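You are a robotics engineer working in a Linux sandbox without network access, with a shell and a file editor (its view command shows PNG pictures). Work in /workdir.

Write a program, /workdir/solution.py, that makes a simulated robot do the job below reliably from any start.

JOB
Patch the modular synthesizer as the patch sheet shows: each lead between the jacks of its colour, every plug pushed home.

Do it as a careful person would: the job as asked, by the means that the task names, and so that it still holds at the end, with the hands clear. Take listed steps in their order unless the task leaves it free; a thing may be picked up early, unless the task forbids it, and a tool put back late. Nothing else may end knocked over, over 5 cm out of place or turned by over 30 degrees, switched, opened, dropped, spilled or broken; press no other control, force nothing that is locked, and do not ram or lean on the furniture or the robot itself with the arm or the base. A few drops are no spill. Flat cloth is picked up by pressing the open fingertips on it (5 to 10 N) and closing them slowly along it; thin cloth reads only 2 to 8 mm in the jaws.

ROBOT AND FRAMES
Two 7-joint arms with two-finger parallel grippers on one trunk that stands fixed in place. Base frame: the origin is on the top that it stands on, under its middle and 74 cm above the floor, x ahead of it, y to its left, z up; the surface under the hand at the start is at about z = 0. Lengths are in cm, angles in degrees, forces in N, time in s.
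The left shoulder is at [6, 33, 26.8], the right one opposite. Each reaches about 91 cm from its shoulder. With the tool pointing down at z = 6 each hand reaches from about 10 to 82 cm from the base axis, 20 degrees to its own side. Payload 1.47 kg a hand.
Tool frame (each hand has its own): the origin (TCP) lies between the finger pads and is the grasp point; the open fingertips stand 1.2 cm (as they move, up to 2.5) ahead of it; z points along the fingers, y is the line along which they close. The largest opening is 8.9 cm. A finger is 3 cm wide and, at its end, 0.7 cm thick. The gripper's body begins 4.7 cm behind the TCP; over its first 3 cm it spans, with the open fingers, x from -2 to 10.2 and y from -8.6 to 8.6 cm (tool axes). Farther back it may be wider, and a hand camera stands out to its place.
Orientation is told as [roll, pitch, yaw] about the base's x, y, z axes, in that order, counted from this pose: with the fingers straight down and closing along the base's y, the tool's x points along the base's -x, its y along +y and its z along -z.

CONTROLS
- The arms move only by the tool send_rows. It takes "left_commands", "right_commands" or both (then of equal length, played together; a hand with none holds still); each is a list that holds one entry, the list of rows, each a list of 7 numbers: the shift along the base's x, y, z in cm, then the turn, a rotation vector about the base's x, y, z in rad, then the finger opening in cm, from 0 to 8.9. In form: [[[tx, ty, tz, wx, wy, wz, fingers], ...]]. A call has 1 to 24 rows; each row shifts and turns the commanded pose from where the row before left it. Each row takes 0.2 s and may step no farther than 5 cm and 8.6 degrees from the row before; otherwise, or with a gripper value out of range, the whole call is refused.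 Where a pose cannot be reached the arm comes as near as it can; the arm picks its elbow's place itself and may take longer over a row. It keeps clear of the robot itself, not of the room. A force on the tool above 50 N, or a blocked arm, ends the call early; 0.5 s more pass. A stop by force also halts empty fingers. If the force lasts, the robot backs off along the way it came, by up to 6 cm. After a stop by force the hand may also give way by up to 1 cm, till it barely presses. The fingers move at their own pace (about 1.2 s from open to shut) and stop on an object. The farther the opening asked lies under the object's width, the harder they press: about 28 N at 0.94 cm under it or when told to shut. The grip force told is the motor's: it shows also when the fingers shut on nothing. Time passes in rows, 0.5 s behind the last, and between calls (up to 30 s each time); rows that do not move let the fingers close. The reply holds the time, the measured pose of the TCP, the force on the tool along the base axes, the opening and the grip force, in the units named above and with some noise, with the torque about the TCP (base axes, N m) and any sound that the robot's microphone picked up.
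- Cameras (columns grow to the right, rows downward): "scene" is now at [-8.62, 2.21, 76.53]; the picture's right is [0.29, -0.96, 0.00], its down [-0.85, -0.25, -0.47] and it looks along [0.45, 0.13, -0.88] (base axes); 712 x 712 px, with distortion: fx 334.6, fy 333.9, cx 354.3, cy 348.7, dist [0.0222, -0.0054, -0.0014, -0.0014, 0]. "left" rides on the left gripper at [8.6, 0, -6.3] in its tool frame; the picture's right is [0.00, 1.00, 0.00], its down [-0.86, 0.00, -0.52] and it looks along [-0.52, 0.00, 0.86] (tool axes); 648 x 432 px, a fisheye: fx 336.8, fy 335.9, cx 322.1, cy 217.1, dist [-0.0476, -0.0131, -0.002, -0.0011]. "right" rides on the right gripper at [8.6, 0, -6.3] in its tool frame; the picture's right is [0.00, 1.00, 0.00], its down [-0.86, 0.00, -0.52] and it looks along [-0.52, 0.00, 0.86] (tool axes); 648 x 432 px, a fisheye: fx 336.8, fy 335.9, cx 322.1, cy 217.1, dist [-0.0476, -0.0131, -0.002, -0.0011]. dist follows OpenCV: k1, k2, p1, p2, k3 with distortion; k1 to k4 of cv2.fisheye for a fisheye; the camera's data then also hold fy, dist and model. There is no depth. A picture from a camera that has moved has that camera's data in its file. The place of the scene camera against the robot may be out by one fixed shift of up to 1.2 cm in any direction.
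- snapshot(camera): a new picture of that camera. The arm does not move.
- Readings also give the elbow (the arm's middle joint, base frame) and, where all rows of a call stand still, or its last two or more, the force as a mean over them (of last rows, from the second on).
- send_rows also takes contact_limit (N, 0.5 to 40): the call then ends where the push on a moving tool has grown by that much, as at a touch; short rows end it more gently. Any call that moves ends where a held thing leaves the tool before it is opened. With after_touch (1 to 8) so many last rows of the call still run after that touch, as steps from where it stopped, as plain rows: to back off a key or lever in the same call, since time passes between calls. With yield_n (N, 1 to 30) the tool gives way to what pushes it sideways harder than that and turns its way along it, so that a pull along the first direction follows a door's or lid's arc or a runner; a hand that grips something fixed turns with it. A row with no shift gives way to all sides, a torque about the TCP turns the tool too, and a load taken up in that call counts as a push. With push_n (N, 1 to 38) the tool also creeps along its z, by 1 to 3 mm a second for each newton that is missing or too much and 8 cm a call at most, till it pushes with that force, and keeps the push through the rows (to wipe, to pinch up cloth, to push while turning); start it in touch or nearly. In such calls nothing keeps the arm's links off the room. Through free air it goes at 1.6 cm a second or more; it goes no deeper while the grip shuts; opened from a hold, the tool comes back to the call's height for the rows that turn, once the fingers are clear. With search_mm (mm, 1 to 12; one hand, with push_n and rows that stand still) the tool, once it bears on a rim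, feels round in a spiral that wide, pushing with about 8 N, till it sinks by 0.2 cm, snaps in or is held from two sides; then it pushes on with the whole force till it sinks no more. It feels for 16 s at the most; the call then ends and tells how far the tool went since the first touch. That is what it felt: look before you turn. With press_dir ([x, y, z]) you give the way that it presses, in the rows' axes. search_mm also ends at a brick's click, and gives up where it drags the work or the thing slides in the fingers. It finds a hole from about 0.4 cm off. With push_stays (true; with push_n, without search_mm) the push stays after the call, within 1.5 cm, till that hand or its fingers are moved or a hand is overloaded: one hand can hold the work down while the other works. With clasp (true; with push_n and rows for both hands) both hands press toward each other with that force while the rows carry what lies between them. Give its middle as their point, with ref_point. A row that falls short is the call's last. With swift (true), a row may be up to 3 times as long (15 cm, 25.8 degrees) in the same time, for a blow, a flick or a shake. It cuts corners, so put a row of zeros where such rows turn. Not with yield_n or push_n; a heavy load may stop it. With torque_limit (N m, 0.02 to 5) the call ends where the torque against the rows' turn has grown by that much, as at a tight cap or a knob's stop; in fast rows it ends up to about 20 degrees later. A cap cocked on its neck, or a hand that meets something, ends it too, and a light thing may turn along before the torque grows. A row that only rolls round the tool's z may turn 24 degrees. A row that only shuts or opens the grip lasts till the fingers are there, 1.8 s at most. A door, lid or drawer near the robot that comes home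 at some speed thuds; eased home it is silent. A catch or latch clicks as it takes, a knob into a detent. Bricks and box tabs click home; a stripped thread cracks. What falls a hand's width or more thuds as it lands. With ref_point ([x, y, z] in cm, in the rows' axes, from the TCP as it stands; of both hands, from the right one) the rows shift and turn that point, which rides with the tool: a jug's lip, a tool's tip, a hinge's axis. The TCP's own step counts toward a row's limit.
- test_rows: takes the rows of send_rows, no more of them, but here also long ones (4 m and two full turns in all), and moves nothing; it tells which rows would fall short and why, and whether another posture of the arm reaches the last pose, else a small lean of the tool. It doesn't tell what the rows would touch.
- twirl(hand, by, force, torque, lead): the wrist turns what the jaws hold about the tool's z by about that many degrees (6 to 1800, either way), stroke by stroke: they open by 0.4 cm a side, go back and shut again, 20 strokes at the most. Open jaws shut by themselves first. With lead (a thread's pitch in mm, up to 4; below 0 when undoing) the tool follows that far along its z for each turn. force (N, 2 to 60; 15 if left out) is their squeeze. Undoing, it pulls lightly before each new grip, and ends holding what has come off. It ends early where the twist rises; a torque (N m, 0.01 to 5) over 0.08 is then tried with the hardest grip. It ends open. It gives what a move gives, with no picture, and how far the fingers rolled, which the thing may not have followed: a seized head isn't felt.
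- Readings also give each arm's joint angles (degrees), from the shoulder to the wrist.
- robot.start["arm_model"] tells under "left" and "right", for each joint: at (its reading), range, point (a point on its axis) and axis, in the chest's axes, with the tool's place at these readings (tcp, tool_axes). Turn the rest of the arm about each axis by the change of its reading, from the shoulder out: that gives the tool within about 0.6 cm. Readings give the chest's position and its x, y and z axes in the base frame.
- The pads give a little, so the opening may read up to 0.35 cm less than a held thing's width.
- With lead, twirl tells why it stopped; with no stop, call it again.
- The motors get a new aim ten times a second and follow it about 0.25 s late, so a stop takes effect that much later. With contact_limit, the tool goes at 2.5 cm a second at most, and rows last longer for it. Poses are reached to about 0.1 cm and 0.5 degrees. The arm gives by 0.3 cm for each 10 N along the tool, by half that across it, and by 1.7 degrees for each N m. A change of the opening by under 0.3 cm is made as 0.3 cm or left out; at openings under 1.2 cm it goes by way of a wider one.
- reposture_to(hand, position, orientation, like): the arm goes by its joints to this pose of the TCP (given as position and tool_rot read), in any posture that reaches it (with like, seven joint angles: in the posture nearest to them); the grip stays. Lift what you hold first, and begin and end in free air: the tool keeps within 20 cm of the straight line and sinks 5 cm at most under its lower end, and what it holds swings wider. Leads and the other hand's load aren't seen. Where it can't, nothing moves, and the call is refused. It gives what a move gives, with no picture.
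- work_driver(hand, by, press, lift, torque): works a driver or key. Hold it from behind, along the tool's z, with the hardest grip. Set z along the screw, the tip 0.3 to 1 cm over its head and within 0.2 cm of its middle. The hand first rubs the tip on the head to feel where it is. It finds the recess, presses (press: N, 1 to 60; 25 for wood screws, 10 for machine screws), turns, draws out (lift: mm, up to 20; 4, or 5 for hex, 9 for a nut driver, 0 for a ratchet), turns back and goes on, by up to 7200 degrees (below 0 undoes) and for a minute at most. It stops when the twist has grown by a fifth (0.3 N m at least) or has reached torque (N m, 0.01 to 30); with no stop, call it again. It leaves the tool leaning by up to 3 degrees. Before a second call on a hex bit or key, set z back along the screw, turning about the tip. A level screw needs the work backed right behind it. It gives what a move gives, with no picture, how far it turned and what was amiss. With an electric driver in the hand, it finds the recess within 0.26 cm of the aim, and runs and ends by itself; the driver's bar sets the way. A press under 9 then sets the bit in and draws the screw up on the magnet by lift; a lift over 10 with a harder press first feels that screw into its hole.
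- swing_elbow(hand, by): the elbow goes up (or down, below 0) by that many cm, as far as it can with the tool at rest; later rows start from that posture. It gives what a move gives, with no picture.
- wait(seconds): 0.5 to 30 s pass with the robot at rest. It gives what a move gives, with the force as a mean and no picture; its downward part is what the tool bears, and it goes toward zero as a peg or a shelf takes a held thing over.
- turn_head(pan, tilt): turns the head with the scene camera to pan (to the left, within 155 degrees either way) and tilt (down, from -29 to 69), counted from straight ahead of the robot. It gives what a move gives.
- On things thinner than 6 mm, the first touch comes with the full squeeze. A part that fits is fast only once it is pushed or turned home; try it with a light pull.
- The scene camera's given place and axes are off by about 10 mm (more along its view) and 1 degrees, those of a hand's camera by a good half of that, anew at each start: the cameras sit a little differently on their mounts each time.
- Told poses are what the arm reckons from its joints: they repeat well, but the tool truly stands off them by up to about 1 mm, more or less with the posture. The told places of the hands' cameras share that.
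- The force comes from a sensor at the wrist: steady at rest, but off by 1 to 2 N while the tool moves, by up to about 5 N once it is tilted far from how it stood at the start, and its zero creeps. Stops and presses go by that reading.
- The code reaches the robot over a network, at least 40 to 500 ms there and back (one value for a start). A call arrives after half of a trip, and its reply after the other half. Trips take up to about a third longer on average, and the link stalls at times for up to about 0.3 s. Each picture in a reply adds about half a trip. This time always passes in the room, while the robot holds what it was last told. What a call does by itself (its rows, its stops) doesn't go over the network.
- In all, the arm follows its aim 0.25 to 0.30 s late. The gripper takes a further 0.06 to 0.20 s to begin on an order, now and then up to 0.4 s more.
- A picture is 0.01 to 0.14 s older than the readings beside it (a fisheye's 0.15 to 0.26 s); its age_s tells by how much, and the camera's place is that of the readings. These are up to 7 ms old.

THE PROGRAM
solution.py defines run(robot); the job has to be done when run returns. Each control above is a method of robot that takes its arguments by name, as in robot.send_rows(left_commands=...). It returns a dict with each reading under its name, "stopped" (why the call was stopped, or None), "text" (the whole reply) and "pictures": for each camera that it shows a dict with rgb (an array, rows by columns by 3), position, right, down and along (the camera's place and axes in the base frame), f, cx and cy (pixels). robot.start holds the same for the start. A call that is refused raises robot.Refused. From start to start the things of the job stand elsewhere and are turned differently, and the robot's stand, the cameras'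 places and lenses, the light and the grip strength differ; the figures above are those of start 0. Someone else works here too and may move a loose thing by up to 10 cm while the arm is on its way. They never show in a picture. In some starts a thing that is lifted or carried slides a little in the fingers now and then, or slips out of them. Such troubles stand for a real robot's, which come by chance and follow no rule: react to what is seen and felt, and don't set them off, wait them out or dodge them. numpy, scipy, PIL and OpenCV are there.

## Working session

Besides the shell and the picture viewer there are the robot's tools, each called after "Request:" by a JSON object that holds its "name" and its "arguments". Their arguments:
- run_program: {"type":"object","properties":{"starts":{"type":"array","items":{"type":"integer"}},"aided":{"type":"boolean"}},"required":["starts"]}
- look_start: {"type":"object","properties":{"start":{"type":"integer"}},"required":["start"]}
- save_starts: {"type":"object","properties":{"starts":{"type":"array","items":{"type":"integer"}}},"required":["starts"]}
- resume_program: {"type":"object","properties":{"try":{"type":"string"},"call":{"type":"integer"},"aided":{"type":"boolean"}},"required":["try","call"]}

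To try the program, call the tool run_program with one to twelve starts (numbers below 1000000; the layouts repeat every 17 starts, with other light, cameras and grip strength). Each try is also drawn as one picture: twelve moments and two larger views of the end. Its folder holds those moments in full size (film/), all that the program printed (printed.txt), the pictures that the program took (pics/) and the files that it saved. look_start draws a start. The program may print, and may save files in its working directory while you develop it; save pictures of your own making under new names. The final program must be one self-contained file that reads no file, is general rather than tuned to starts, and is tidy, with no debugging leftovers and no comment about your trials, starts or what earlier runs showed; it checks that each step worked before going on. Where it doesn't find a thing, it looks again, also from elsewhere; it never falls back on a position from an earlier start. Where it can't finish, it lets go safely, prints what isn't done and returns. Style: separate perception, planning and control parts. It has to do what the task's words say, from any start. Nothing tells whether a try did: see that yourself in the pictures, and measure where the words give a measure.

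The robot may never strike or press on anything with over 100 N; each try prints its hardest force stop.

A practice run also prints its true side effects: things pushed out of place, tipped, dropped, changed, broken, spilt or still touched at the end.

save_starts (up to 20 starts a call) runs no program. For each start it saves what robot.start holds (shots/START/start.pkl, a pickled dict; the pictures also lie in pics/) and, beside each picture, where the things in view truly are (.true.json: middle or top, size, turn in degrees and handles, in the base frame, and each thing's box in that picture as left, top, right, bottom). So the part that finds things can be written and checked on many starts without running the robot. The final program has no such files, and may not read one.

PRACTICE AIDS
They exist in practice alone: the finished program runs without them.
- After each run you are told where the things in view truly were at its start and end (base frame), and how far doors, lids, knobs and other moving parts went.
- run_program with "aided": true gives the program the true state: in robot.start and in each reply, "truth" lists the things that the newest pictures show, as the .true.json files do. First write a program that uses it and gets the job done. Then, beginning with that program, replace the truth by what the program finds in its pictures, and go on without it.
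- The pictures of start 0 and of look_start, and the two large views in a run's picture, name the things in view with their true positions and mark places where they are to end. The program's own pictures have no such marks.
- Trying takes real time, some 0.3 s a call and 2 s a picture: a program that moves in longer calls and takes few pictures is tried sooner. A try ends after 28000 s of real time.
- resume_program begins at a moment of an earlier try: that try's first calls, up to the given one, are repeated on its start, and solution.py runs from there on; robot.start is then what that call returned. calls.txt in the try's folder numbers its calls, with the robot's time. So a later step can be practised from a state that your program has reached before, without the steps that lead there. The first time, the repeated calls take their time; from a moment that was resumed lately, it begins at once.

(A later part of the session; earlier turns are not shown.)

View /workdir/tmp/m.png

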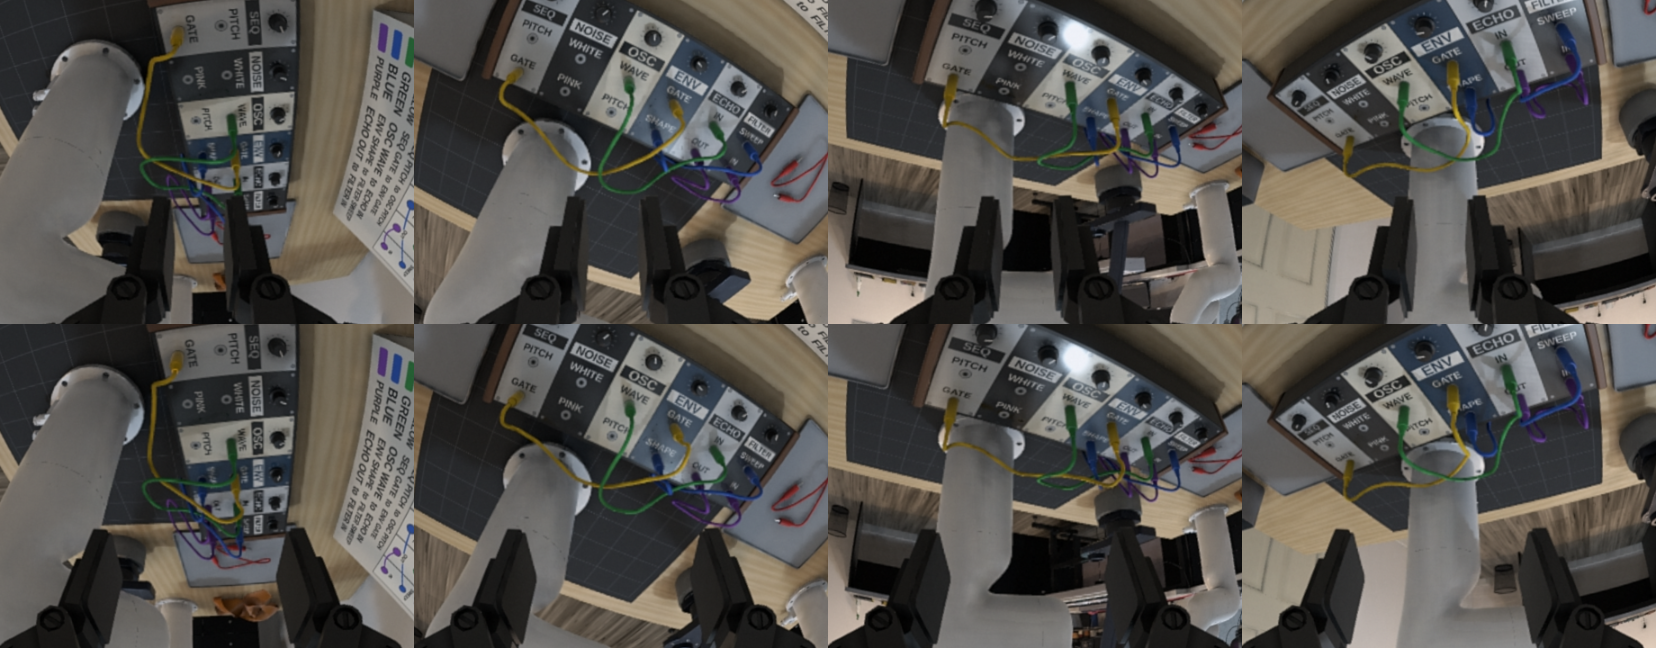

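```bash
cd /workdir; for r in runs/02[89]* runs/03[0-6]*; do echo $r $(ls $r/pics | wc -l) $(ls $r/pics | tail -3); head -c 700 $r/printed.txt | cut -c1-170; echo; done
```

```text
runs/028_start73 28 400_left.png 402_left.json 402_left.png
 645.8 [12.52, 40.25, 17.13] [0.0, -25.1, -125.0] F [1.5, -0.5, 0.5] M [0.1, 0.14, -0.09] 0.27  
    [('r', [18.4, 29.4, 6.4]), ('r', [21.8, 40.7, 6.4]), ('y', [17.8, 40.5, 6.4]), ('y', [22.6, 24.1, 6.4])] [('modular synthesizer', [23.3, 26.9, 3.3], -87.0)]
0 647.8 [13.28, 40.2, 17.23] [0.0, -25.1, -123.8] F [0.6, -0.5, 0.5] M [0.11, 0.11, -0.08] 0.27  
    [('r', [18.4, 29.4, 6.4]), ('r', [21.8, 40.7, 6.4]), ('y', [17.8, 40.5, 6.4]), ('y', [22.6, 24.1, 6.4])] [('modular synthesizer', [23.3, 26.9, 3.3], -87.0)]
2 650.0 [14.8, 40.21, 17.55] [-0.2, -25.3, -121.9] F [0.9, -0.5, 0.8] M [0.13, 0.12, -0.1] 0.27  
    [('r', [18.4, 29.4, 6.4]), ('r', [21.8, 40.7, 6.4]), ('y', [17.8, 40.5, 6.4]), ('

runs/029_start73 14 386_scene.png 387_left.json 387_left.png
327 send_rows 652.4 [28.0, 37.09, 14.91] [1.0, -0.5, 0.7] None [([23.3, 26.9, 3.3], -87.0)]
328 send_rows 654.4 [28.53, 36.89, 14.48] [1.0, -0.7, 0.8] None [([23.3, 26.9, 3.3], -87.0)]
329 send_rows 656.6 [28.53, 36.9, 14.49] [1.0, -0.6, 0.7] None [([23.3, 26.9, 3.3], -87.0)]
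330 send_rows 659.8 [31.3, 39.37, 27.94] [1.1, -0.6, 0.5] None [([25.4, 27.7, 3.3], -95.0)]
331 reposture_to 662.3 [19.71, 40.71, 28.79] [1.1, -0.7, 0.5] None [([25.4, 27.7, 3.3], -95.0)]
332 wait 664.4 [19.7, 40.7, 28.77] [0.9, -0.6, 0.3] None [([25.4, 27.7, 3.3], -95.0)]
cpu 1.2 t 664.4

runs/030_start73 22 394_left.png 396_left.json 396_left.png
658.3 [28.76, 37.72, 16.27] [1.2, -0.4, 0.4] 2.35 None [([23.3, 26.9, 3.3], -87.0)]
660.1 [28.98, 38.6, 18.1] [1.1, -0.5, 0.5] 2.35 None [([23.3, 26.9, 3.3], -87.0)]
661.8 [29.24, 39.37, 19.87] [-0.4, -1.4, -1.1] 2.41 None [([23.3, 26.9, 3.3], -87.0)]
663.6 [29.44, 39.19, 21.46] [-4.0, -2.2, -7.5] 2.45 None [([23.7, 27.1, 3.3], -89.0)]
665.4 [30.3, 39.39, 23.95] [1.1, -0.7, 0.6] 2.35 None [([25.3, 27.6, 3.3], -95.0)]
667.1 [30.75, 39.38, 25.89] [1.3, -0.7, 0.7] 2.35 None [([25.3, 27.6, 3.3], -95.0)]
668.9 [31.11, 39.37, 27.3] [1.0, -0.6, 0.5] 2.35 None [([25.3, 27.6, 3.3], -95.0)]
670.6 [31.26, 39.32, 27.91] [1.2, -0.6, 0.8] 2.35 None [([25.3, 27.6, 3.3], -95.0)]
cpu 1.2 t 670.6

runs/031_start73 2 378_left.json 378_left.png
cpu 1.0 t 655.9
Traceback (most recent call last):
  File "solution.py", line 1914, in run
    try: _run(_R)
         ~~~~^^^^
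  File "solution.py", line 1859, in run
    print(r['t'],r['left_position'],r['left_ft_force'],r['left_gripper_width'],r['stopped'],[(t['centre'],t['yaw']) for t in robot.truth if 'synthesizer' in t['name'] or 
                                                                                                          ~^^^^^^^
K

runs/032_start73 12 386_left.png 388_left.json 388_left.png
655.9 [28.55, 36.91, 14.47] [1.1, -0.4, 0.7] 7.04 None [([22.7, 35.8, 13.5], None), ([23.3, 26.9, 3.3], -87.0)]
658.3 [28.78, 37.78, 16.29] [1.0, -0.8, 0.3] 7.04 None [([22.7, 35.9, 13.6], None), ([23.3, 26.9, 3.3], -87.0)]
660.7 [28.94, 38.58, 18.1] [1.3, -0.4, 0.4] 7.04 None [([22.9, 35.7, 13.4], None), ([23.3, 26.9, 3.3], -87.0)]
663.0 [29.23, 39.41, 19.92] [1.2, -0.5, 0.4] 7.04 None [([22.9, 35.7, 13.4], None), ([23.3, 26.9, 3.3], -87.0)]
665.4 [29.78, 39.35, 21.92] [1.1, -0.5, 0.4] 7.04 None [([22.9, 35.7, 13.4], None), ([23.3, 26.9, 3.3], -87.0)]
667.8 [30.32, 39.34, 23.91] [1.1, -0.8, 0.8] 7.04 None [([22.9, 35.7, 13.4], None), ([23.3, 26.9, 3.3], -87.0)]
cpu 1.2 t 667.8

runs/033_start74 24 407_left.png 410_left.json 410_left.png
[] ['green', 'red'] []
cpu 34.9 t 681.0

runs/034_start70 56 498_left.png 501_left.json 501_left.png
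Mishap: stopped in row 10 (left hand): the force on the tool changed by as much as was asked; the commanded pose now lies on the row's line, as far along as the tool got
Mishap: stopped in row 4 (left hand): the force on the tool changed by as much as was asked; the commanded pose now lies on the row's line, as far along as the tool got
Mishap: stopped in row 3 (left hand): the force on the tool changed by as much as was asked; the commanded pose now lies on the row's line, as far along as the tool got
Mishap: stopped in row 12 (left hand): the force on the tool changed by as much as was asked; the commanded pose now lies on the row's line, as far along as the tool got
Mishap: stopped in row

runs/035_start70 16 390_left.png 393_left.json 393_left.png
[] ['green'] []
cpu 27.6 t 685.1

runs/036_start52 32 426_left.png 429_left.json 429_left.png
Mishap: the left hand did not get the yellow cable by itself
Mishap: stopped in row 13 (left hand): the force on the tool changed by as much as was asked; the commanded pose now lies on the row's line, as far along as the tool got
[] ['green', 'yellow', 'yellow'] []
cpu 50.9 t 702.8
```

```bash
cd /workdir; ls; wc -l src/*.py; cat build.sh; cat src/a_head.py
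```

```text
build.sh
dev
pics
py.sh
runs
shots
solution.py
src
start0
tmp
  164 src/a_head.py
  478 src/b_see.py
  563 src/c_plan.py
  174 src/d_ctrl.py
  533 src/e_job.py
 1912 total
#!/bin/bash
cd /workdir; cat src/a_head.py src/b_see.py src/c_plan.py src/d_ctrl.py src/e_job.py "$@" > solution.py && python -c "import ast;ast.parse(open('solution.py').read())" && wc -l solution.py
"""Patch a modular synthesizer as its patch sheet shows.

One hand picks a lead up by a plug and lets it hang, the other takes the
hanging plug, and each hand then pushes its plug home in its jack.
Lengths are in cm, angles in degrees, forces in N.
"""
import contextlib
import itertools

import cv2
import numpy as np
from scipy.optimize import least_squares, minimize
from scipy.spatial.distance import cdist
from scipy.spatial.transform import Rotation

# =============================================================================
# Shapes of the things and of the gripper
# =============================================================================

HANDS = ("left", "right")
OTHER = {"left": "right", "right": "left"}
SIDE = {"left": 1.0, "right": -1.0}
UP = np.array([0.0, 0.0, 1.0])

# Hue and usual strength of each colour of lead.
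COLOURS = {"red": (3.0, 0.68), "yellow": (47.0, 0.68), "green": (125.0, 0.48),
           "blue": (223.0, 0.55), "purple": (282.0, 0.42)}

# A plug is told by the middle of its barrel's front face and the way its pin points.
PIN, BARREL, TAIL = 1.4, 2.7, 1.0
BARREL_R, CABLE = 0.55, 30
LYING_HEIGHT = 1.05

# A jack is (column, row): columns from the left, row 0 the upper and farther one.
JACKS = list(itertools.product(range(6), range(2)))
COLUMN_PITCH, ROW_PITCH, PANEL_HEIGHT = 5.554, 4.0, 5.3
KNOB_BEHIND, KNOB_HEIGHT = 5.6, 1.3

# The sheet: right of its middle (u) and up its slope (v).
SHEET_SIZE, SHEET_LEAN = (42.0, 29.7), 27.0
SHEET_PITCH, SHEET_ROWS, SHEET_KNOBS, SHEET_FRAME = 6.55, (19.3, 13.9), 23.8, (12.0, 26.8)

# The two corners of a fingertip in the tool frame: off and on the camera's side.
HEEL, TOE = np.array([-1.5, 0.0, 2.42]), np.array([1.5, 0.0, 2.45])


class Mishap(Exception):
    """A step did not work out; the job may go on from what is found then."""


def unit(vector):
    return np.asarray(vector, float) / np.linalg.norm(vector)


def heading(angle):
    return np.array([np.cos(np.radians(angle)), np.sin(np.radians(angle)), 0.0])


def bearing(vector):
    return np.degrees(np.arctan2(vector[1], vector[0]))


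def wrapped(angle):
    return (angle + 180.0) % 360.0 - 180.0


def turn(yaw, pitch=0.0):
    (cy, sy, _), (cp, sp, _) = heading(yaw), heading(pitch)
    return np.array([[cy * cp, -sy, cy * sp], [sy * cp, cy, sy * sp], [-sp, 0.0, cp]])


def tool_axes(pose):
    """The tool's axes at a pose, which is [x, y, z, yaw, pitch]."""
    return turn(pose[3], pose[4]) * [-1.0, 1.0, -1.0]


def spin_between(axes, other):
    return Rotation.from_matrix(other @ axes.T).as_rotvec()


def pose_with(tool_point, at, yaw, pitch):
    """The pose that brings a point of the tool frame to a place."""
    pose = np.array([0.0, 0.0, 0.0, yaw, pitch])
    pose[:3] = at - tool_axes(pose) @ tool_point
    return pose


def shifted(pose, shift):
    return pose + np.r_[shift, 0.0, 0.0]


class Plug:
    def __init__(self, front, way):
        self.front, self.way = np.asarray(front, float), unit(way)

    def behind(self, distance):
        """The point on the axis so far behind the barrel's front."""
        return self.front - np.multiply.outer(distance, self.way)

    @property
    def tip(self):
        return self.behind(-PIN)

    def in_base(self, place, axes):
        return Plug(place + axes @ self.front, axes @ self.way)

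    def squeezed(self, across):
        """As two pads that close along a direction turn it."""
        way = unit(self.way - across * (self.way @ across))
        return Plug(self.behind(BARREL / 2) + BARREL / 2 * way, way)

    def in_tool(self, place, axes):
        """As the closed pads hold it: in the plane between them."""
        plug = self.squeezed(axes[:, 1])
        return Plug((plug.front - place) @ axes * [1.0, 0.0, 1.0], plug.way @ axes)

    @property
    def slant(self):
        """Of a held plug: its angle from the fingers toward the camera."""
        return np.degrees(np.arctan2(self.way[0], self.way[2]))


class Panel:
    """The synthesizer's panel, told by the middle of its field of jacks."""

    def __init__(self, middle, yaw):
        self.middle, self.yaw = np.asarray(middle, float), yaw

    def point(self, back, left, up=0.0):
        return self.middle + np.stack(np.broadcast_arrays(back, left, up), axis=-1) @ turn(self.yaw).T

    def jack(self, jack):
        return self.point((0.5 - jack[1]) * ROW_PITCH, (2.5 - jack[0]) * COLUMN_PITCH)

    def tail(self, jack):
        """Where the cable leaves a plug that is home."""
        return self.jack(jack) + (BARREL + TAIL) * UP

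    def shift_from(self, other):
        return max(np.linalg.norm(self.jack(jack) - other.jack(jack)) for jack in JACKS)

    def carries(self, place):
        back, left, _ = (place - self.middle) @ turn(self.yaw)
        return -4.5 < back < 9.7 and abs(left) < 18.0

    def knob(self, column):
        return self.point(ROW_PITCH / 2 + KNOB_BEHIND, (2.5 - column) * COLUMN_PITCH)


class Sheet:
    """The patch sheet, told by the middle of its lower edge."""

    def __init__(self, foot, yaw):
        self.foot, self.yaw = np.asarray(foot, float), yaw
        self.back, left, self.up = turn(yaw, SHEET_LEAN).T
        self.right = -left

    def point(self, u, v):
        return self.foot + np.multiply.outer(u, self.right) + np.multiply.outer(v, self.up)

    def disc(self, jack):
        return (jack[0] - 2.5) * SHEET_PITCH, SHEET_ROWS[jack[1]]
```

```bash
cd /workdir; cat src/e_job.py
```

```text
class Scout:
    """Takes the cameras to where the things show, and keeps what is known of them."""

    REST = {"left": (22.0, 72.0, 40.0, -45.0, 0.0), "right": (30.0, -28.0, 40.0, -90.0, 0.0)}
    OVERVIEWS = [("right", (30.0, -2.0, 38.0, 0.0, 15.0)), ("right", (32.0, 14.0, 40.0, 0.0, 15.0)),
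                 ("left", (32.0, 40.0, 40.0, -90.0, 0.0)), ("right", (34.0, 5.0, 42.0, -90.0, 0.0))]
    # Yaw, pitch and distance of the views of the jacks that a camera is calibrated by.
    CALIBRATION = {"right": [(0.0, 28.0, 23.0), (-90.0, 5.0, 20.0), (-180.0, -28.0, 19.0), (-215.0, 0.0, 20.0)],
                   "left": [(-40.0, 30.0, 23.0), (-100.0, -15.0, 20.0), (-180.0, -28.0, 19.0), (-150.0, -5.0, 22.0)]}
    # Where to look for a lead: the hand, the place behind and left of the panel's middle, and the yaw.
    SEARCHES = [("right", -1.0, -30.0, 0.0), ("left", -1.0, 30.0, 0.0), ("right", 2.0, -8.0, 0.0),
                ("left", 2.0, 10.0, -60.0), ("right", 12.0, -28.0, 0.0), ("right", -8.0, -14.0, -160.0),
                ("right", 3.0, -50.0, -60.0), ("left", 12.0, 25.0, -40.0), ("right", 15.0, -5.0, -90.0)]

    # Where to look at the patched panel from: the place left of its middle, the yaw and the pitch.
    INSPECTIONS = [(6.0, -95.0, -15.0), (3.0, -150.0, 0.0), (6.0, -150.0, -32.0), (0.0, -205.0, -25.0)]

    def __init__(self, arms):
        self.arms, self.room = arms, arms.planner.room
        self.panel, self.seated = None, {}
        self.last_seen, self.searched = {}, []

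    def rest(self, hand):
        pose = np.array(self.REST[hand])
        if self.arms.held[hand] is None and np.linalg.norm(self.arms.pose(hand)[:3] - pose[:3]) > 3.0:
            self.arms.bring(hand, pose)

    def view_from(self, hand, pose):
        """What an empty hand's camera shows from a pose, or None if it cannot get there."""
        if self.arms.held[hand]:
            return None
        if not self.arms.bring(hand, np.array(pose)):
            self.rest(OTHER[hand])
            if not self.arms.bring(hand, np.array(pose)):
                return None
        self.arms.wait(0.5)
        return self.arms.look(hand)

    def place_synth(self, panel):
        self.panel = panel
        self.room.put_synth(panel, self.seated)

    def fitted_to(self, views, panel, mount=None, least=3):
        fitted = fit_panel(views, panel, mount, [jack for jack in JACKS if jack not in self.seated], least)
        return fitted if fitted and modules_agree(views[0], fitted[0]) else None

    def find_synth(self):
        for hand, pose in self.OVERVIEWS:
            self.rest(OTHER[hand])
            view = self.view_from(hand, pose)
            rough = view and find_panel(view)
            if rough:
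                return self.place_synth(rough)
        raise Mishap("the synthesizer was not found")

    def follow_panel(self, views):
        """Finds the panel anew by its pattern; tells if it still stands about where it stood."""
        found = refind_panel(views, self.panel)
        if found is None:
            raise Mishap("the panel does not show")
        moved = found.shift_from(self.panel) > 0.6
        if moved:
            self.place_synth(found)
        return not moved

    def confirm_panel(self, view):
        """Corrects the panel's pose from a close view; tells if it still stands about where it stood."""
        fitted = self.fitted_to([view], self.panel) or self.fitted_to([view], self.panel, least=1)
        if fitted:
            self.place_synth(fitted[0])
        return bool(fitted) or self.follow_panel([view])

    def sheet_views(self):
        for left, yaw in ((-14.0, 0.0), (-24.0, 10.0), (-6.0, -15.0)):
            yield self.view_from("right", np.r_[28.0, self.panel.middle[1] + left, 36.0, yaw, -30.0])
        self.rest("right")
        yield self.arms.look("scene")

    def read_sheet(self):
        for view in filter(None, self.sheet_views()):
            sheet = find_sheet(view, self.panel)
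            patch = sheet and read_patch(view, sheet)
            if patch:
                self.room.put_sheet(sheet)
                return patch
        raise Mishap("the patch sheet could not be read")

    def calibration_views(self, hand):
        arms, views = self.arms, []
        targets = [self.panel.point(back, aside * SIDE[hand]) for back, aside in ((0.5, 8.0), (2.0, 12.0), (4.0, 15.0))]
        for angles in self.CALIBRATION[hand]:
            with contextlib.suppress(Mishap):
                if any(arms.go(**{hand: viewing(arms.mounts[hand], target, *angles)}) for target in targets):
                    views.append(arms.look(hand))
        return views

    def calibrate(self, hand):
        """Learns the place and the colour cast of a hand's camera from the jacks, seen from several sides."""
        arms = self.arms
        views = self.calibration_views(hand)
        first = self.fitted_to(views[:1], self.panel) if views else None
        rough = Panel(np.r_[first[0].middle[:2], PANEL_HEIGHT], first[0].yaw) if first else self.panel
        fitted = len(views) >= 3 and self.fitted_to(views, rough, arms.mounts[hand])
        if not fitted or abs(fitted[0].middle[2] - PANEL_HEIGHT) > 0.35:
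            raise Mishap(f"the {hand} camera could not be calibrated")
        self.place_synth(fitted[0])
        arms.mounts[hand], arms.gains[hand] = fitted[1], arms.gains[hand] * neutral_gain(views, fitted[0])

    def survey(self):
        """Finds the synthesizer, gets the cameras ready and gives the patch that the sheet shows."""
        self.room.put("near", [45.0, 20.0, 0.0], np.eye(3), [27.0, 90.0, 14.0])
        self.room.put("far", [75.0, 20.0, 0.0], np.eye(3), [32.0, 90.0, 28.0])
        self.find_synth()
        patch = self.read_sheet()
        del self.room.boxes["near"], self.room.boxes["far"]
        self.calibrate("right")
        self.arms.bring("right", self.search_pose(self.SEARCHES[0]))
        self.calibrate("left")
        return patch

    def search_pose(self, search):
        hand, back, left, yaw = search
        return viewing(self.arms.mounts[hand], self.panel.point(back, left, -4.0), yaw, 35.0, 29.0)

    def find_lead(self, colour):
        """The lying plugs of a lead from a fresh look, the one farther from the edge of its group first."""
        def distance(search):
            if colour not in self.last_seen:
                return self.searched.count(search)
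            return np.linalg.norm((self.panel.point(*search[1:3]) - self.last_seen[colour]) * [0.3, 1.0, 0.0])

        for search in sorted(self.SEARCHES, key=distance):
            view = self.view_from(search[0], self.search_pose(search))
            if view is None:
                continue
            self.searched.append(search)
            seen = {each: find_lying(view, each, self.panel.point(*search[1:3]), 22.0, self.panel)
                    for each in COLOURS if each not in self.seated.values()}
            self.last_seen.update({each: plugs[0].front for each, plugs in seen.items() if plugs})
            if seen[colour]:
                middle = self.panel.point(0.0, 31.0 * np.sign(self.last_seen[colour][1] - self.panel.middle[1]))
                return sorted(seen[colour], key=lambda plug: abs(plug.front[1] - middle[1]))
        raise Mishap(f"the {colour} lead was not found")

    def inspect(self, patch):
        """Looks the panel over and notes jacks that are empty again. Gives the cables, and which show clearly."""
        self.rest("right")
        panel, mount = self.panel, self.arms.mounts["left"]
        with self.room.having("cables", panel.middle, turn(panel.yaw), [11.0, 18.0, 12.0]):
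            views = [self.view_from("left", viewing(mount, panel.point(-1.0, left, 3.0), *angles, 30.0))
                     for left, *angles in self.INSPECTIONS]
        views = list(filter(None, views))
        if len(views) < 3:
            raise Mishap("the panel could not be looked over")
        self.follow_panel(views)
        panel = self.panel
        self.seated = {jack: colour for jack, colour in self.seated.items() if not is_empty(views, panel, jack, colour)}
        self.place_synth(panel)
        traces = {colour: trace_cable(views, colour, np.array([panel.tail(jack) for jack in jacks]))
                  for colour, jacks in patch.items() if all(jack in self.seated for jack in jacks)}
        return {colour: trace[0] for colour, trace in traces.items()}, [colour for colour in traces if traces[colour][1]]


class Skills:
    """The steps of patching a lead. Each checks its outcome and raises Mishap if that is not as it should be."""

    def __init__(self, arms, scout):
        self.arms, self.scout, self.planner = arms, scout, arms.planner
        self.tries = dict.fromkeys(HANDS, 0)  # how often each hand has gone to a jack with the grip that it has

    def has_good_grip(self, hand):
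        return is_usable(self.arms.held[hand]) and self.tries[hand] < 3

    def check_grip(self, hand, colour, view):
        """Corrects the grip by how the plug shows between the fingers; tells if it shows."""
        grip = self.arms.held[hand]
        ends = barrel_ends(view, colour, grip.in_base(*view.tool_frame))
        if ends is not None:
            self.arms.held[hand] = Plug(grip.behind(ends[0]), grip.way)
        return ends is not None

    def close_on(self, hand, colour, plug):
        width = self.arms.fingers(hand, 0.0)
        if not 0.25 < width < 1.6:
            self.arms.fingers(hand, TAKE_OPENING)
            raise Mishap(f"the {hand} hand missed the {colour} plug")
        self.arms.held[hand] = plug.in_tool(*self.arms.frame(hand)) if width > 0.9 else lying_grip(90.0)
        self.tries[hand] = 0

    # ---- Picking a lead up

    def pick(self, colour, failures):
        arms, panel = self.arms, self.scout.panel
        plugs = self.scout.find_lead(colour)
        plan = chosen(pick_plans(self.planner, arms.state(), plugs, panel), failures // 2)
        if plan is None:
            raise Mishap(f"the {colour} lead lies out of reach")
        hand, aimed, grip, approach = plan
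        arms.approach(hand, PICK_OPENING, approach)
        seen = find_lying(arms.look(hand), colour, aimed.front, 6.0, panel)
        plug = min(seen, key=lambda other: np.linalg.norm(other.front - aimed.front), default=None)
        if plug is None or np.linalg.norm(plug.front - aimed.front) > 1.8 or plug.way @ aimed.way < 0.96:
            raise Mishap(f"the {colour} plug is not where it was")
        arms.lead(hand, [shifted(pick_pose(plug, grip), 1.0 * UP)], 1.5, 0)
        if not arms.touch(hand, -2.2 * UP, 0.2, 3.0):
            raise Mishap(f"nothing was felt under the {colour} plug")
        place, axes = arms.frame(hand)
        ground = min((place + axes @ corner)[2] for corner in (HEEL, TOE))
        arms.nudge(hand, 0.12 * UP)
        self.close_on(hand, colour, Plug(np.r_[plug.front[:2], min(ground + BARREL_R, plug.front[2] + 0.1)], plug.way))
        if not self.check_grip(hand, colour, arms.look(hand)):
            arms.fingers(hand, PICK_OPENING)
            raise Mishap(f"the {colour} plug does not show between the fingers")
        arms.lead(hand, [shifted(arms.pose(hand), 6.0 * UP)], 2.0, 0)

    def unplug(self, hand, colour, jack):
        arms, scout = self.arms, self.scout
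        plan = unplug_plan(self.planner, arms.state(), hand, jack, scout.panel.jack(jack))
        if plan is None:
            raise Mishap(f"the {hand} hand cannot get at the {colour} plug")
        arms.approach(hand, RELEASE_OPENING, plan[1])
        if not scout.confirm_panel(arms.look(hand)):
            raise Mishap("the jacks do not show where they were")
        plug = Plug(scout.panel.jack(jack), -UP)
        arms.lead(hand, [grasp_pose(plug, upright_grip(), plan[0][3])], 1.5)
        del scout.seated[jack]
        scout.place_synth(scout.panel)
        self.close_on(hand, colour, plug)
        arms.lead(hand, [shifted(arms.pose(hand), 6.0 * UP)], 0.6)

    # ---- Taking its other end

    def hang(self, holder, failures):
        """Holds the lead up so that the other hand can get at its free plug."""
        arms, taker, panel = self.arms, OTHER[holder], self.scout.panel
        arms.raise_elbows([taker])
        for make_room in (lambda: None, lambda: arms.bring(taker, waiting(taker, panel)), lambda: self.scout.rest(taker)):
            make_room()
            ways = chosen((ways for ways, after in hang_plans(self.planner, arms.state(), holder, panel) if
                           sighting_plan(self.planner, after, taker, free_plug(after[holder].pose, arms.held[holder]))),
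                          failures)
            for pose in ways[holder] if ways else ():
                arms.follow({holder: [pose]}, still=0, calm=True)
            if ways:
                return
        raise Mishap("no place was found to hold the lead up")

    def sight(self, taker, colour, plug, yaw):
        """The hanging plug, seen from two sides by turns till it shows at the same place twice."""
        arms, sightings, last, expected = self.arms, [], None, plug
        for count in range(7):
            if count and not any(arms.go(**{taker: viewpoints(each, yaw)[count % 2]}) for each in (plug, expected)):
                break
            view = arms.look(taker)
            seen = find_hanging(view, colour, plug)
            if seen is None and not sightings:
                if count:
                    break
                continue
            sightings = sightings[-1:] + [(view, seen)] if seen else []
            now = len(sightings) == 2 and triangulate(sightings, colour)
            if now and last and np.linalg.norm(now.front - last.front) < 0.15:
                return now
            plug, last = now or last or seen or plug, now
        raise Mishap(f"the free {colour} plug does not show hanging still")

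    def take_other_end(self, holder, colour, failures):
        arms, taker = self.arms, OTHER[holder]
        self.hang(holder, failures)
        plug = free_plug(arms.pose(holder), arms.held[holder])
        plan = sighting_plan(self.planner, arms.state(), taker, plug)
        if plan:
            arms.approach(taker, TAKE_OPENING, plan[1])
            plug = self.sight(taker, colour, plug, plan[0])
            plan = take_plan(self.planner, arms.state(), taker, plug, plan[0])
        if plan is None:
            raise Mishap(f"the {taker} hand cannot get at the free {colour} plug")
        arms.opening[taker], poses = plan
        arms.follow({taker: poses}, 2.0)
        self.close_on(taker, colour, plug)

    def let_go(self, hand):
        """Lets one of a lead's two held plugs go, so that it hangs from the other hand."""
        arms, keeper = self.arms, OTHER[hand]
        spot = np.array([34.0, self.scout.panel.middle[1] - 33.0, 0.0])
        for height, drop in ((36.0, 0.0), (40.0, 14.0)):
            arms.go(**{keeper: np.r_[spot + height * UP, 180.0 + 20.0 * SIDE[keeper], 0.0],
                       hand: np.r_[spot + [0.0, 16.0 * SIDE[hand], height - drop], 180.0 + 40.0 * SIDE[hand], -20.0]})
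        arms.fingers(hand, 4.5)
        arms.go(**{hand: shifted(arms.pose(hand), [0.0, 10.0 * SIDE[hand], 6.0])})

    def lay_down(self, hand):
        """Lowers a held lead onto the table beside the synthesizer, or as far as it can, and lets it go."""
        arms = self.arms
        pose = np.r_[self.scout.panel.point(2.0, -30.0)[:2], 36.0, 180.0 + 20.0 * SIDE[hand], 0.0]
        if arms.go(**{hand: pose}):
            arms.go(**{hand: shifted(pose, [4.0, -6.0, -29.0])})
        arms.touch(hand, -4.5 * UP, 0.4, 3.0)
        arms.fingers(hand, 4.5)
        arms.go(**{hand: shifted(arms.pose(hand), 15.0 * UP)})

    # ---- Plugging in

    def peck(self, hand, place):
        """Sets the pin down at a place, and gives the height at which it meets something."""
        arms = self.arms
        arms.nudge(hand, place + 0.45 * UP - arms.plug(hand).tip)
        if not arms.touch(hand, -1.5 * UP, 0.16, 6.0):
            raise Mishap("the pin met nothing at the panel")
        return arms.plug(hand).tip[2]

    def feel_grip(self, hand, place):
        """Touches the flat panel with the pin, and gives the height at which that reads.

        A plug that is off along the camera's line of sight looks the same, but touches sooner or later."""
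        arms = self.arms
        arms.nudge(hand, place + 1.0 * UP - arms.plug(hand).tip)
        early, grip = self.peck(hand, place) - place[2], arms.held[hand]
        if abs(early) > 0.1:
            sight = unit(grip.front - arms.mounts[hand].place)
            arms.held[hand] = Plug(grip.front + np.clip(early / (sight @ grip.way), -1.5, 1.5) * sight, grip.way)
        return arms.plug(hand).tip[2]

    def press(self, hand, forces):
        """Presses the plug down with these forces in turn, or till it snaps in.

        The hand gives way to the side, and rocks the plug if that wedges."""
        arms, force, since = self.arms, np.zeros(3), len(self.arms.sounds)
        zero = arms.reading(hand, "ft_force")
        for wanted in forces:
            arms.nudge(hand, np.r_[0.02 * force[:2], -np.clip(0.04 * (wanted - force[2]), 0.0, 0.45)])
            if (arms.reading(hand, "ft_force") - zero)[2] > 15.5 and not arms.heard("snap", since):
                arms.rock(hand, arms.plug(hand).behind(-0.9))
            force = arms.reading(hand, "ft_force") - zero
            if arms.heard("snap", since):
                break
        arms.nudge(hand, 0.025 * force[2] * UP)

    def enter(self, hand, place):
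        """Tries the pin at the jack and round it till it sinks in."""
        arms, yaw = self.arms, self.arms.pose(hand)[3]
        level = self.feel_grip(hand, place + 0.7 * heading(yaw + 90.0))
        for offset in search_offsets(yaw):
            arms.nudge(hand, 0.5 * UP)
            if 0.06 < level - self.peck(hand, place + offset) < 0.3:
                self.press(hand, (7.0, 8.0, 8.0))
            if level - arms.plug(hand).tip[2] > 0.3:
                return
        raise Mishap("the pin did not find its jack")

    def push_home(self, hand, colour, place, since):
        """Pushes the plug till it is heard to snap in, with a new grip if it does not."""
        arms = self.arms
        for attempt in range(3):
            if attempt:
                arms.fingers(hand, RELEASE_OPENING)
                plug = Plug(place + 0.5 * UP, -UP)
                pose = grasp_pose(plug, upright_grip(), arms.pose(hand)[3])
                for height in (0.5, 0.0):
                    arms.lead(hand, [shifted(pose, height * UP)], 1.0)
                self.close_on(hand, colour, plug)
            if not arms.heard("snap", since):
                self.press(hand, (13.0, 14.0, 17.0, 18.0, 19.0, 20.0, 22.0, 23.0, 24.0, 25.0))
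            if arms.heard("snap", since):
                return
        raise Mishap(f"the {colour} plug did not snap in")

    def withdraw(self, hand, jack):
        arms = self.arms
        arms.fingers(hand, RELEASE_OPENING)
        pose = backed(arms.pose(hand), 5.0)
        poses = [pose, shifted(pose, [2.0, 5.0 * SIDE[hand], 14.0])]
        if arms.held[OTHER[hand]]:
            poses.append(self.planner.wound(arms.state(), hand, waiting(hand, self.scout.panel)))
        while len(poses) > 1 and not self.planner.trial(arms.state(), {hand: poses}, without=[jack]):
            poses.pop()
        arms.follow({hand: poses}, still=0)

    def insert(self, hand, colour, jack):
        arms, scout, since = self.arms, self.scout, len(self.arms.sounds)
        arms.raise_elbows(each for each in HANDS if arms.held[each])
        ways = chosen(insertion_plans(self.planner, arms.state(), hand, scout.panel.jack(jack)), self.tries[hand])
        self.tries[hand] += 1
        if ways is None:
            raise Mishap(f"the {hand} hand cannot get the {colour} plug to its jack")
        arms.follow(ways)
        view = arms.look(hand)
        if not (self.check_grip(hand, colour, view) and is_usable(arms.held[hand])):
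            raise Mishap(f"the {colour} plug does not sit well in the {hand} hand")
        if not scout.confirm_panel(view):
            raise Mishap("the jacks do not show where they were")
        self.enter(hand, scout.panel.jack(jack))
        self.push_home(hand, colour, scout.panel.jack(jack), since)
        scout.seated[jack] = colour
        scout.place_synth(scout.panel)
        self.withdraw(hand, jack)

    # ---- Keeping the cables off the robot

    def drawing_plan(self, colour, cables, tries):
        others = [cable for each, cable in cables.items() if each != colour]
        plans = drawing_plans(self.planner, self.arms.state(), cables[colour], others, self.scout.panel)
        return chosen((plan for plan in plans if self.arms.in_reach(plan[0], plan[2] + plan[3])), 3 * tries)

    def leave_cable(self, hand, cable):
        """Opens wide and backs off by feel. A loop that clings to a finger is given slack, so that it drags nothing."""
        arms = self.arms
        arms.fingers(hand, widest_opening(self.planner, arms.state(), hand))
        for _ in range(5):
            place, axes = arms.frame(hand)
            way = unit(UP - axes[:, 2])
            if not arms.touch(hand, max(27.0 - place[2], 1.0) * way, 0.9, 2.5):
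                return
            arms.nudge(hand, 2.0 * unit(((cable[0] + cable[-1]) / 2 - place) * [1.0, 1.0, 0.0]) - 0.5 * way)

    def draw_back(self, colour, cable, plan):
        """Takes a cable that leans toward an arm's stand and lays it back over the panel."""
        arms = self.arms
        hand, arms.opening[hand], way, (grip, *pull) = plan
        arms.follow({hand: way})
        try:
            arms.lead(hand, [grip], 2.0, 0)
            if not 0.15 < arms.fingers(hand, 0.0) < 0.6:
                raise Mishap(f"the {hand} hand did not get the {colour} cable by itself")
            arms.lead(hand, pull, 0.8, 0, contact_limit=3.5)
        finally:
            self.leave_cable(hand, cable)


class Job:
    """Patches lead after lead, choosing each next step by what the hands hold and what is home."""

    STEPS, ROUNDS, DRAWS = 12, 2, 6

    def __init__(self, robot):
        self.planner = Planner(robot.start)
        self.arms = Arms(robot, self.planner)
        self.scout = Scout(self.arms)
        self.skills = Skills(self.arms, self.scout)
        self.patch, self.leaning, self.drawn = {}, [], []

    def succeeds(self, step, *arguments):
        """Does a step; if that fails, tells why and lifts the hands clear of the work."""
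        try:
            step(*arguments)
            return True
        except (Mishap, ValueError) as mishap:
            print(f"Mishap: {mishap}")
        for hand in HANDS:
            with contextlib.suppress(Mishap):
                if self.arms.pose(hand)[2] < 14.0:
                    self.arms.lead(hand, [shifted(self.arms.pose(hand), 7.0 * UP)], 1.5)
        return False

    def survey(self):
        self.patch = self.scout.survey()

    def holding(self):
        return [hand for hand in HANDS if self.arms.held[hand]]

    def empty_jacks(self, colour):
        """From the right to the left, the nearer row first."""
        return sorted((jack for jack in self.patch[colour] if jack not in self.scout.seated), reverse=True)

    def unpatched(self):
        return [colour for colour in lead_order(self.patch) if self.empty_jacks(colour)]

    def step(self, colour, failures):
        holding, empty = self.holding(), self.empty_jacks(colour)
        good = [hand for hand in holding if self.skills.has_good_grip(hand)]
        home = [jack for jack in self.patch[colour] if jack not in empty]
        self.planner.anchor = self.scout.panel.tail(home[0]) if home else None
        if len(good) == len(empty):
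            self.skills.insert(good[-1], colour, empty[0])
        elif len(holding) == 2:
            self.skills.let_go(next(hand for hand in holding if hand not in good))
        elif home:
            self.skills.unplug(OTHER[holding[0]] if holding else HANDS[1 - failures % 2], colour, home[0])
        elif holding:
            self.scout.last_seen[colour] = self.arms.pose(holding[0])[:3]
            self.skills.take_other_end(holding[0], colour, failures)
        else:
            self.skills.pick(colour, failures)

    def empty_hands(self):
        if len(self.holding()) == 2:
            self.succeeds(self.skills.let_go, "left")
        for hand in self.holding():
            if not self.succeeds(self.skills.lay_down, hand):
                self.succeeds(self.arms.fingers, hand, 4.5)

    def patch_lead(self, colour):
        failures = 0
        for _ in range(self.STEPS):
            if self.empty_jacks(colour):
                failures = 0 if self.succeeds(self.step, colour, failures) else failures + 1
        self.empty_hands()
        self.planner.anchor = None

    def look_over(self):
        """Checks the plugs, and lays back the cables that lean toward the robot, the uppermost first."""
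        for remaining in range(self.DRAWS, -1, -1):
            cables, clear = self.scout.inspect(self.patch)
            self.leaning = [colour for colour in lead_order(self.patch)[::-1]
                            if colour in clear and stand_gap(self.planner, cables[colour]) < STAND_GAP]
            for colour in sorted(self.leaning, key=self.drawn.count) if remaining else ():
                plan = self.skills.drawing_plan(colour, cables, self.drawn.count(colour))
                if plan:
                    self.succeeds(self.skills.draw_back, colour, cables[colour], plan)
                    self.drawn.append(colour)
                    break
            else:
                return

    def do(self):
        if any(self.succeeds(self.survey) for _ in range(3)):
            for _ in range(self.ROUNDS):
                for colour in self.unpatched():
                    self.patch_lead(colour)
                if self.succeeds(self.look_over) and not self.unpatched():
                    break
        for hand in HANDS:
            self.succeeds(self.scout.rest, hand)
        if not self.patch:
            print("Not done: no lead is patched.")
        for colour in self.unpatched():
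            print(f"Not done: the {colour} lead is not patched.")
        for colour in self.leaning:
            print(f"Not done: the {colour} cable may still touch the robot's stand.")


def run(robot):
    Job(robot).do()
```

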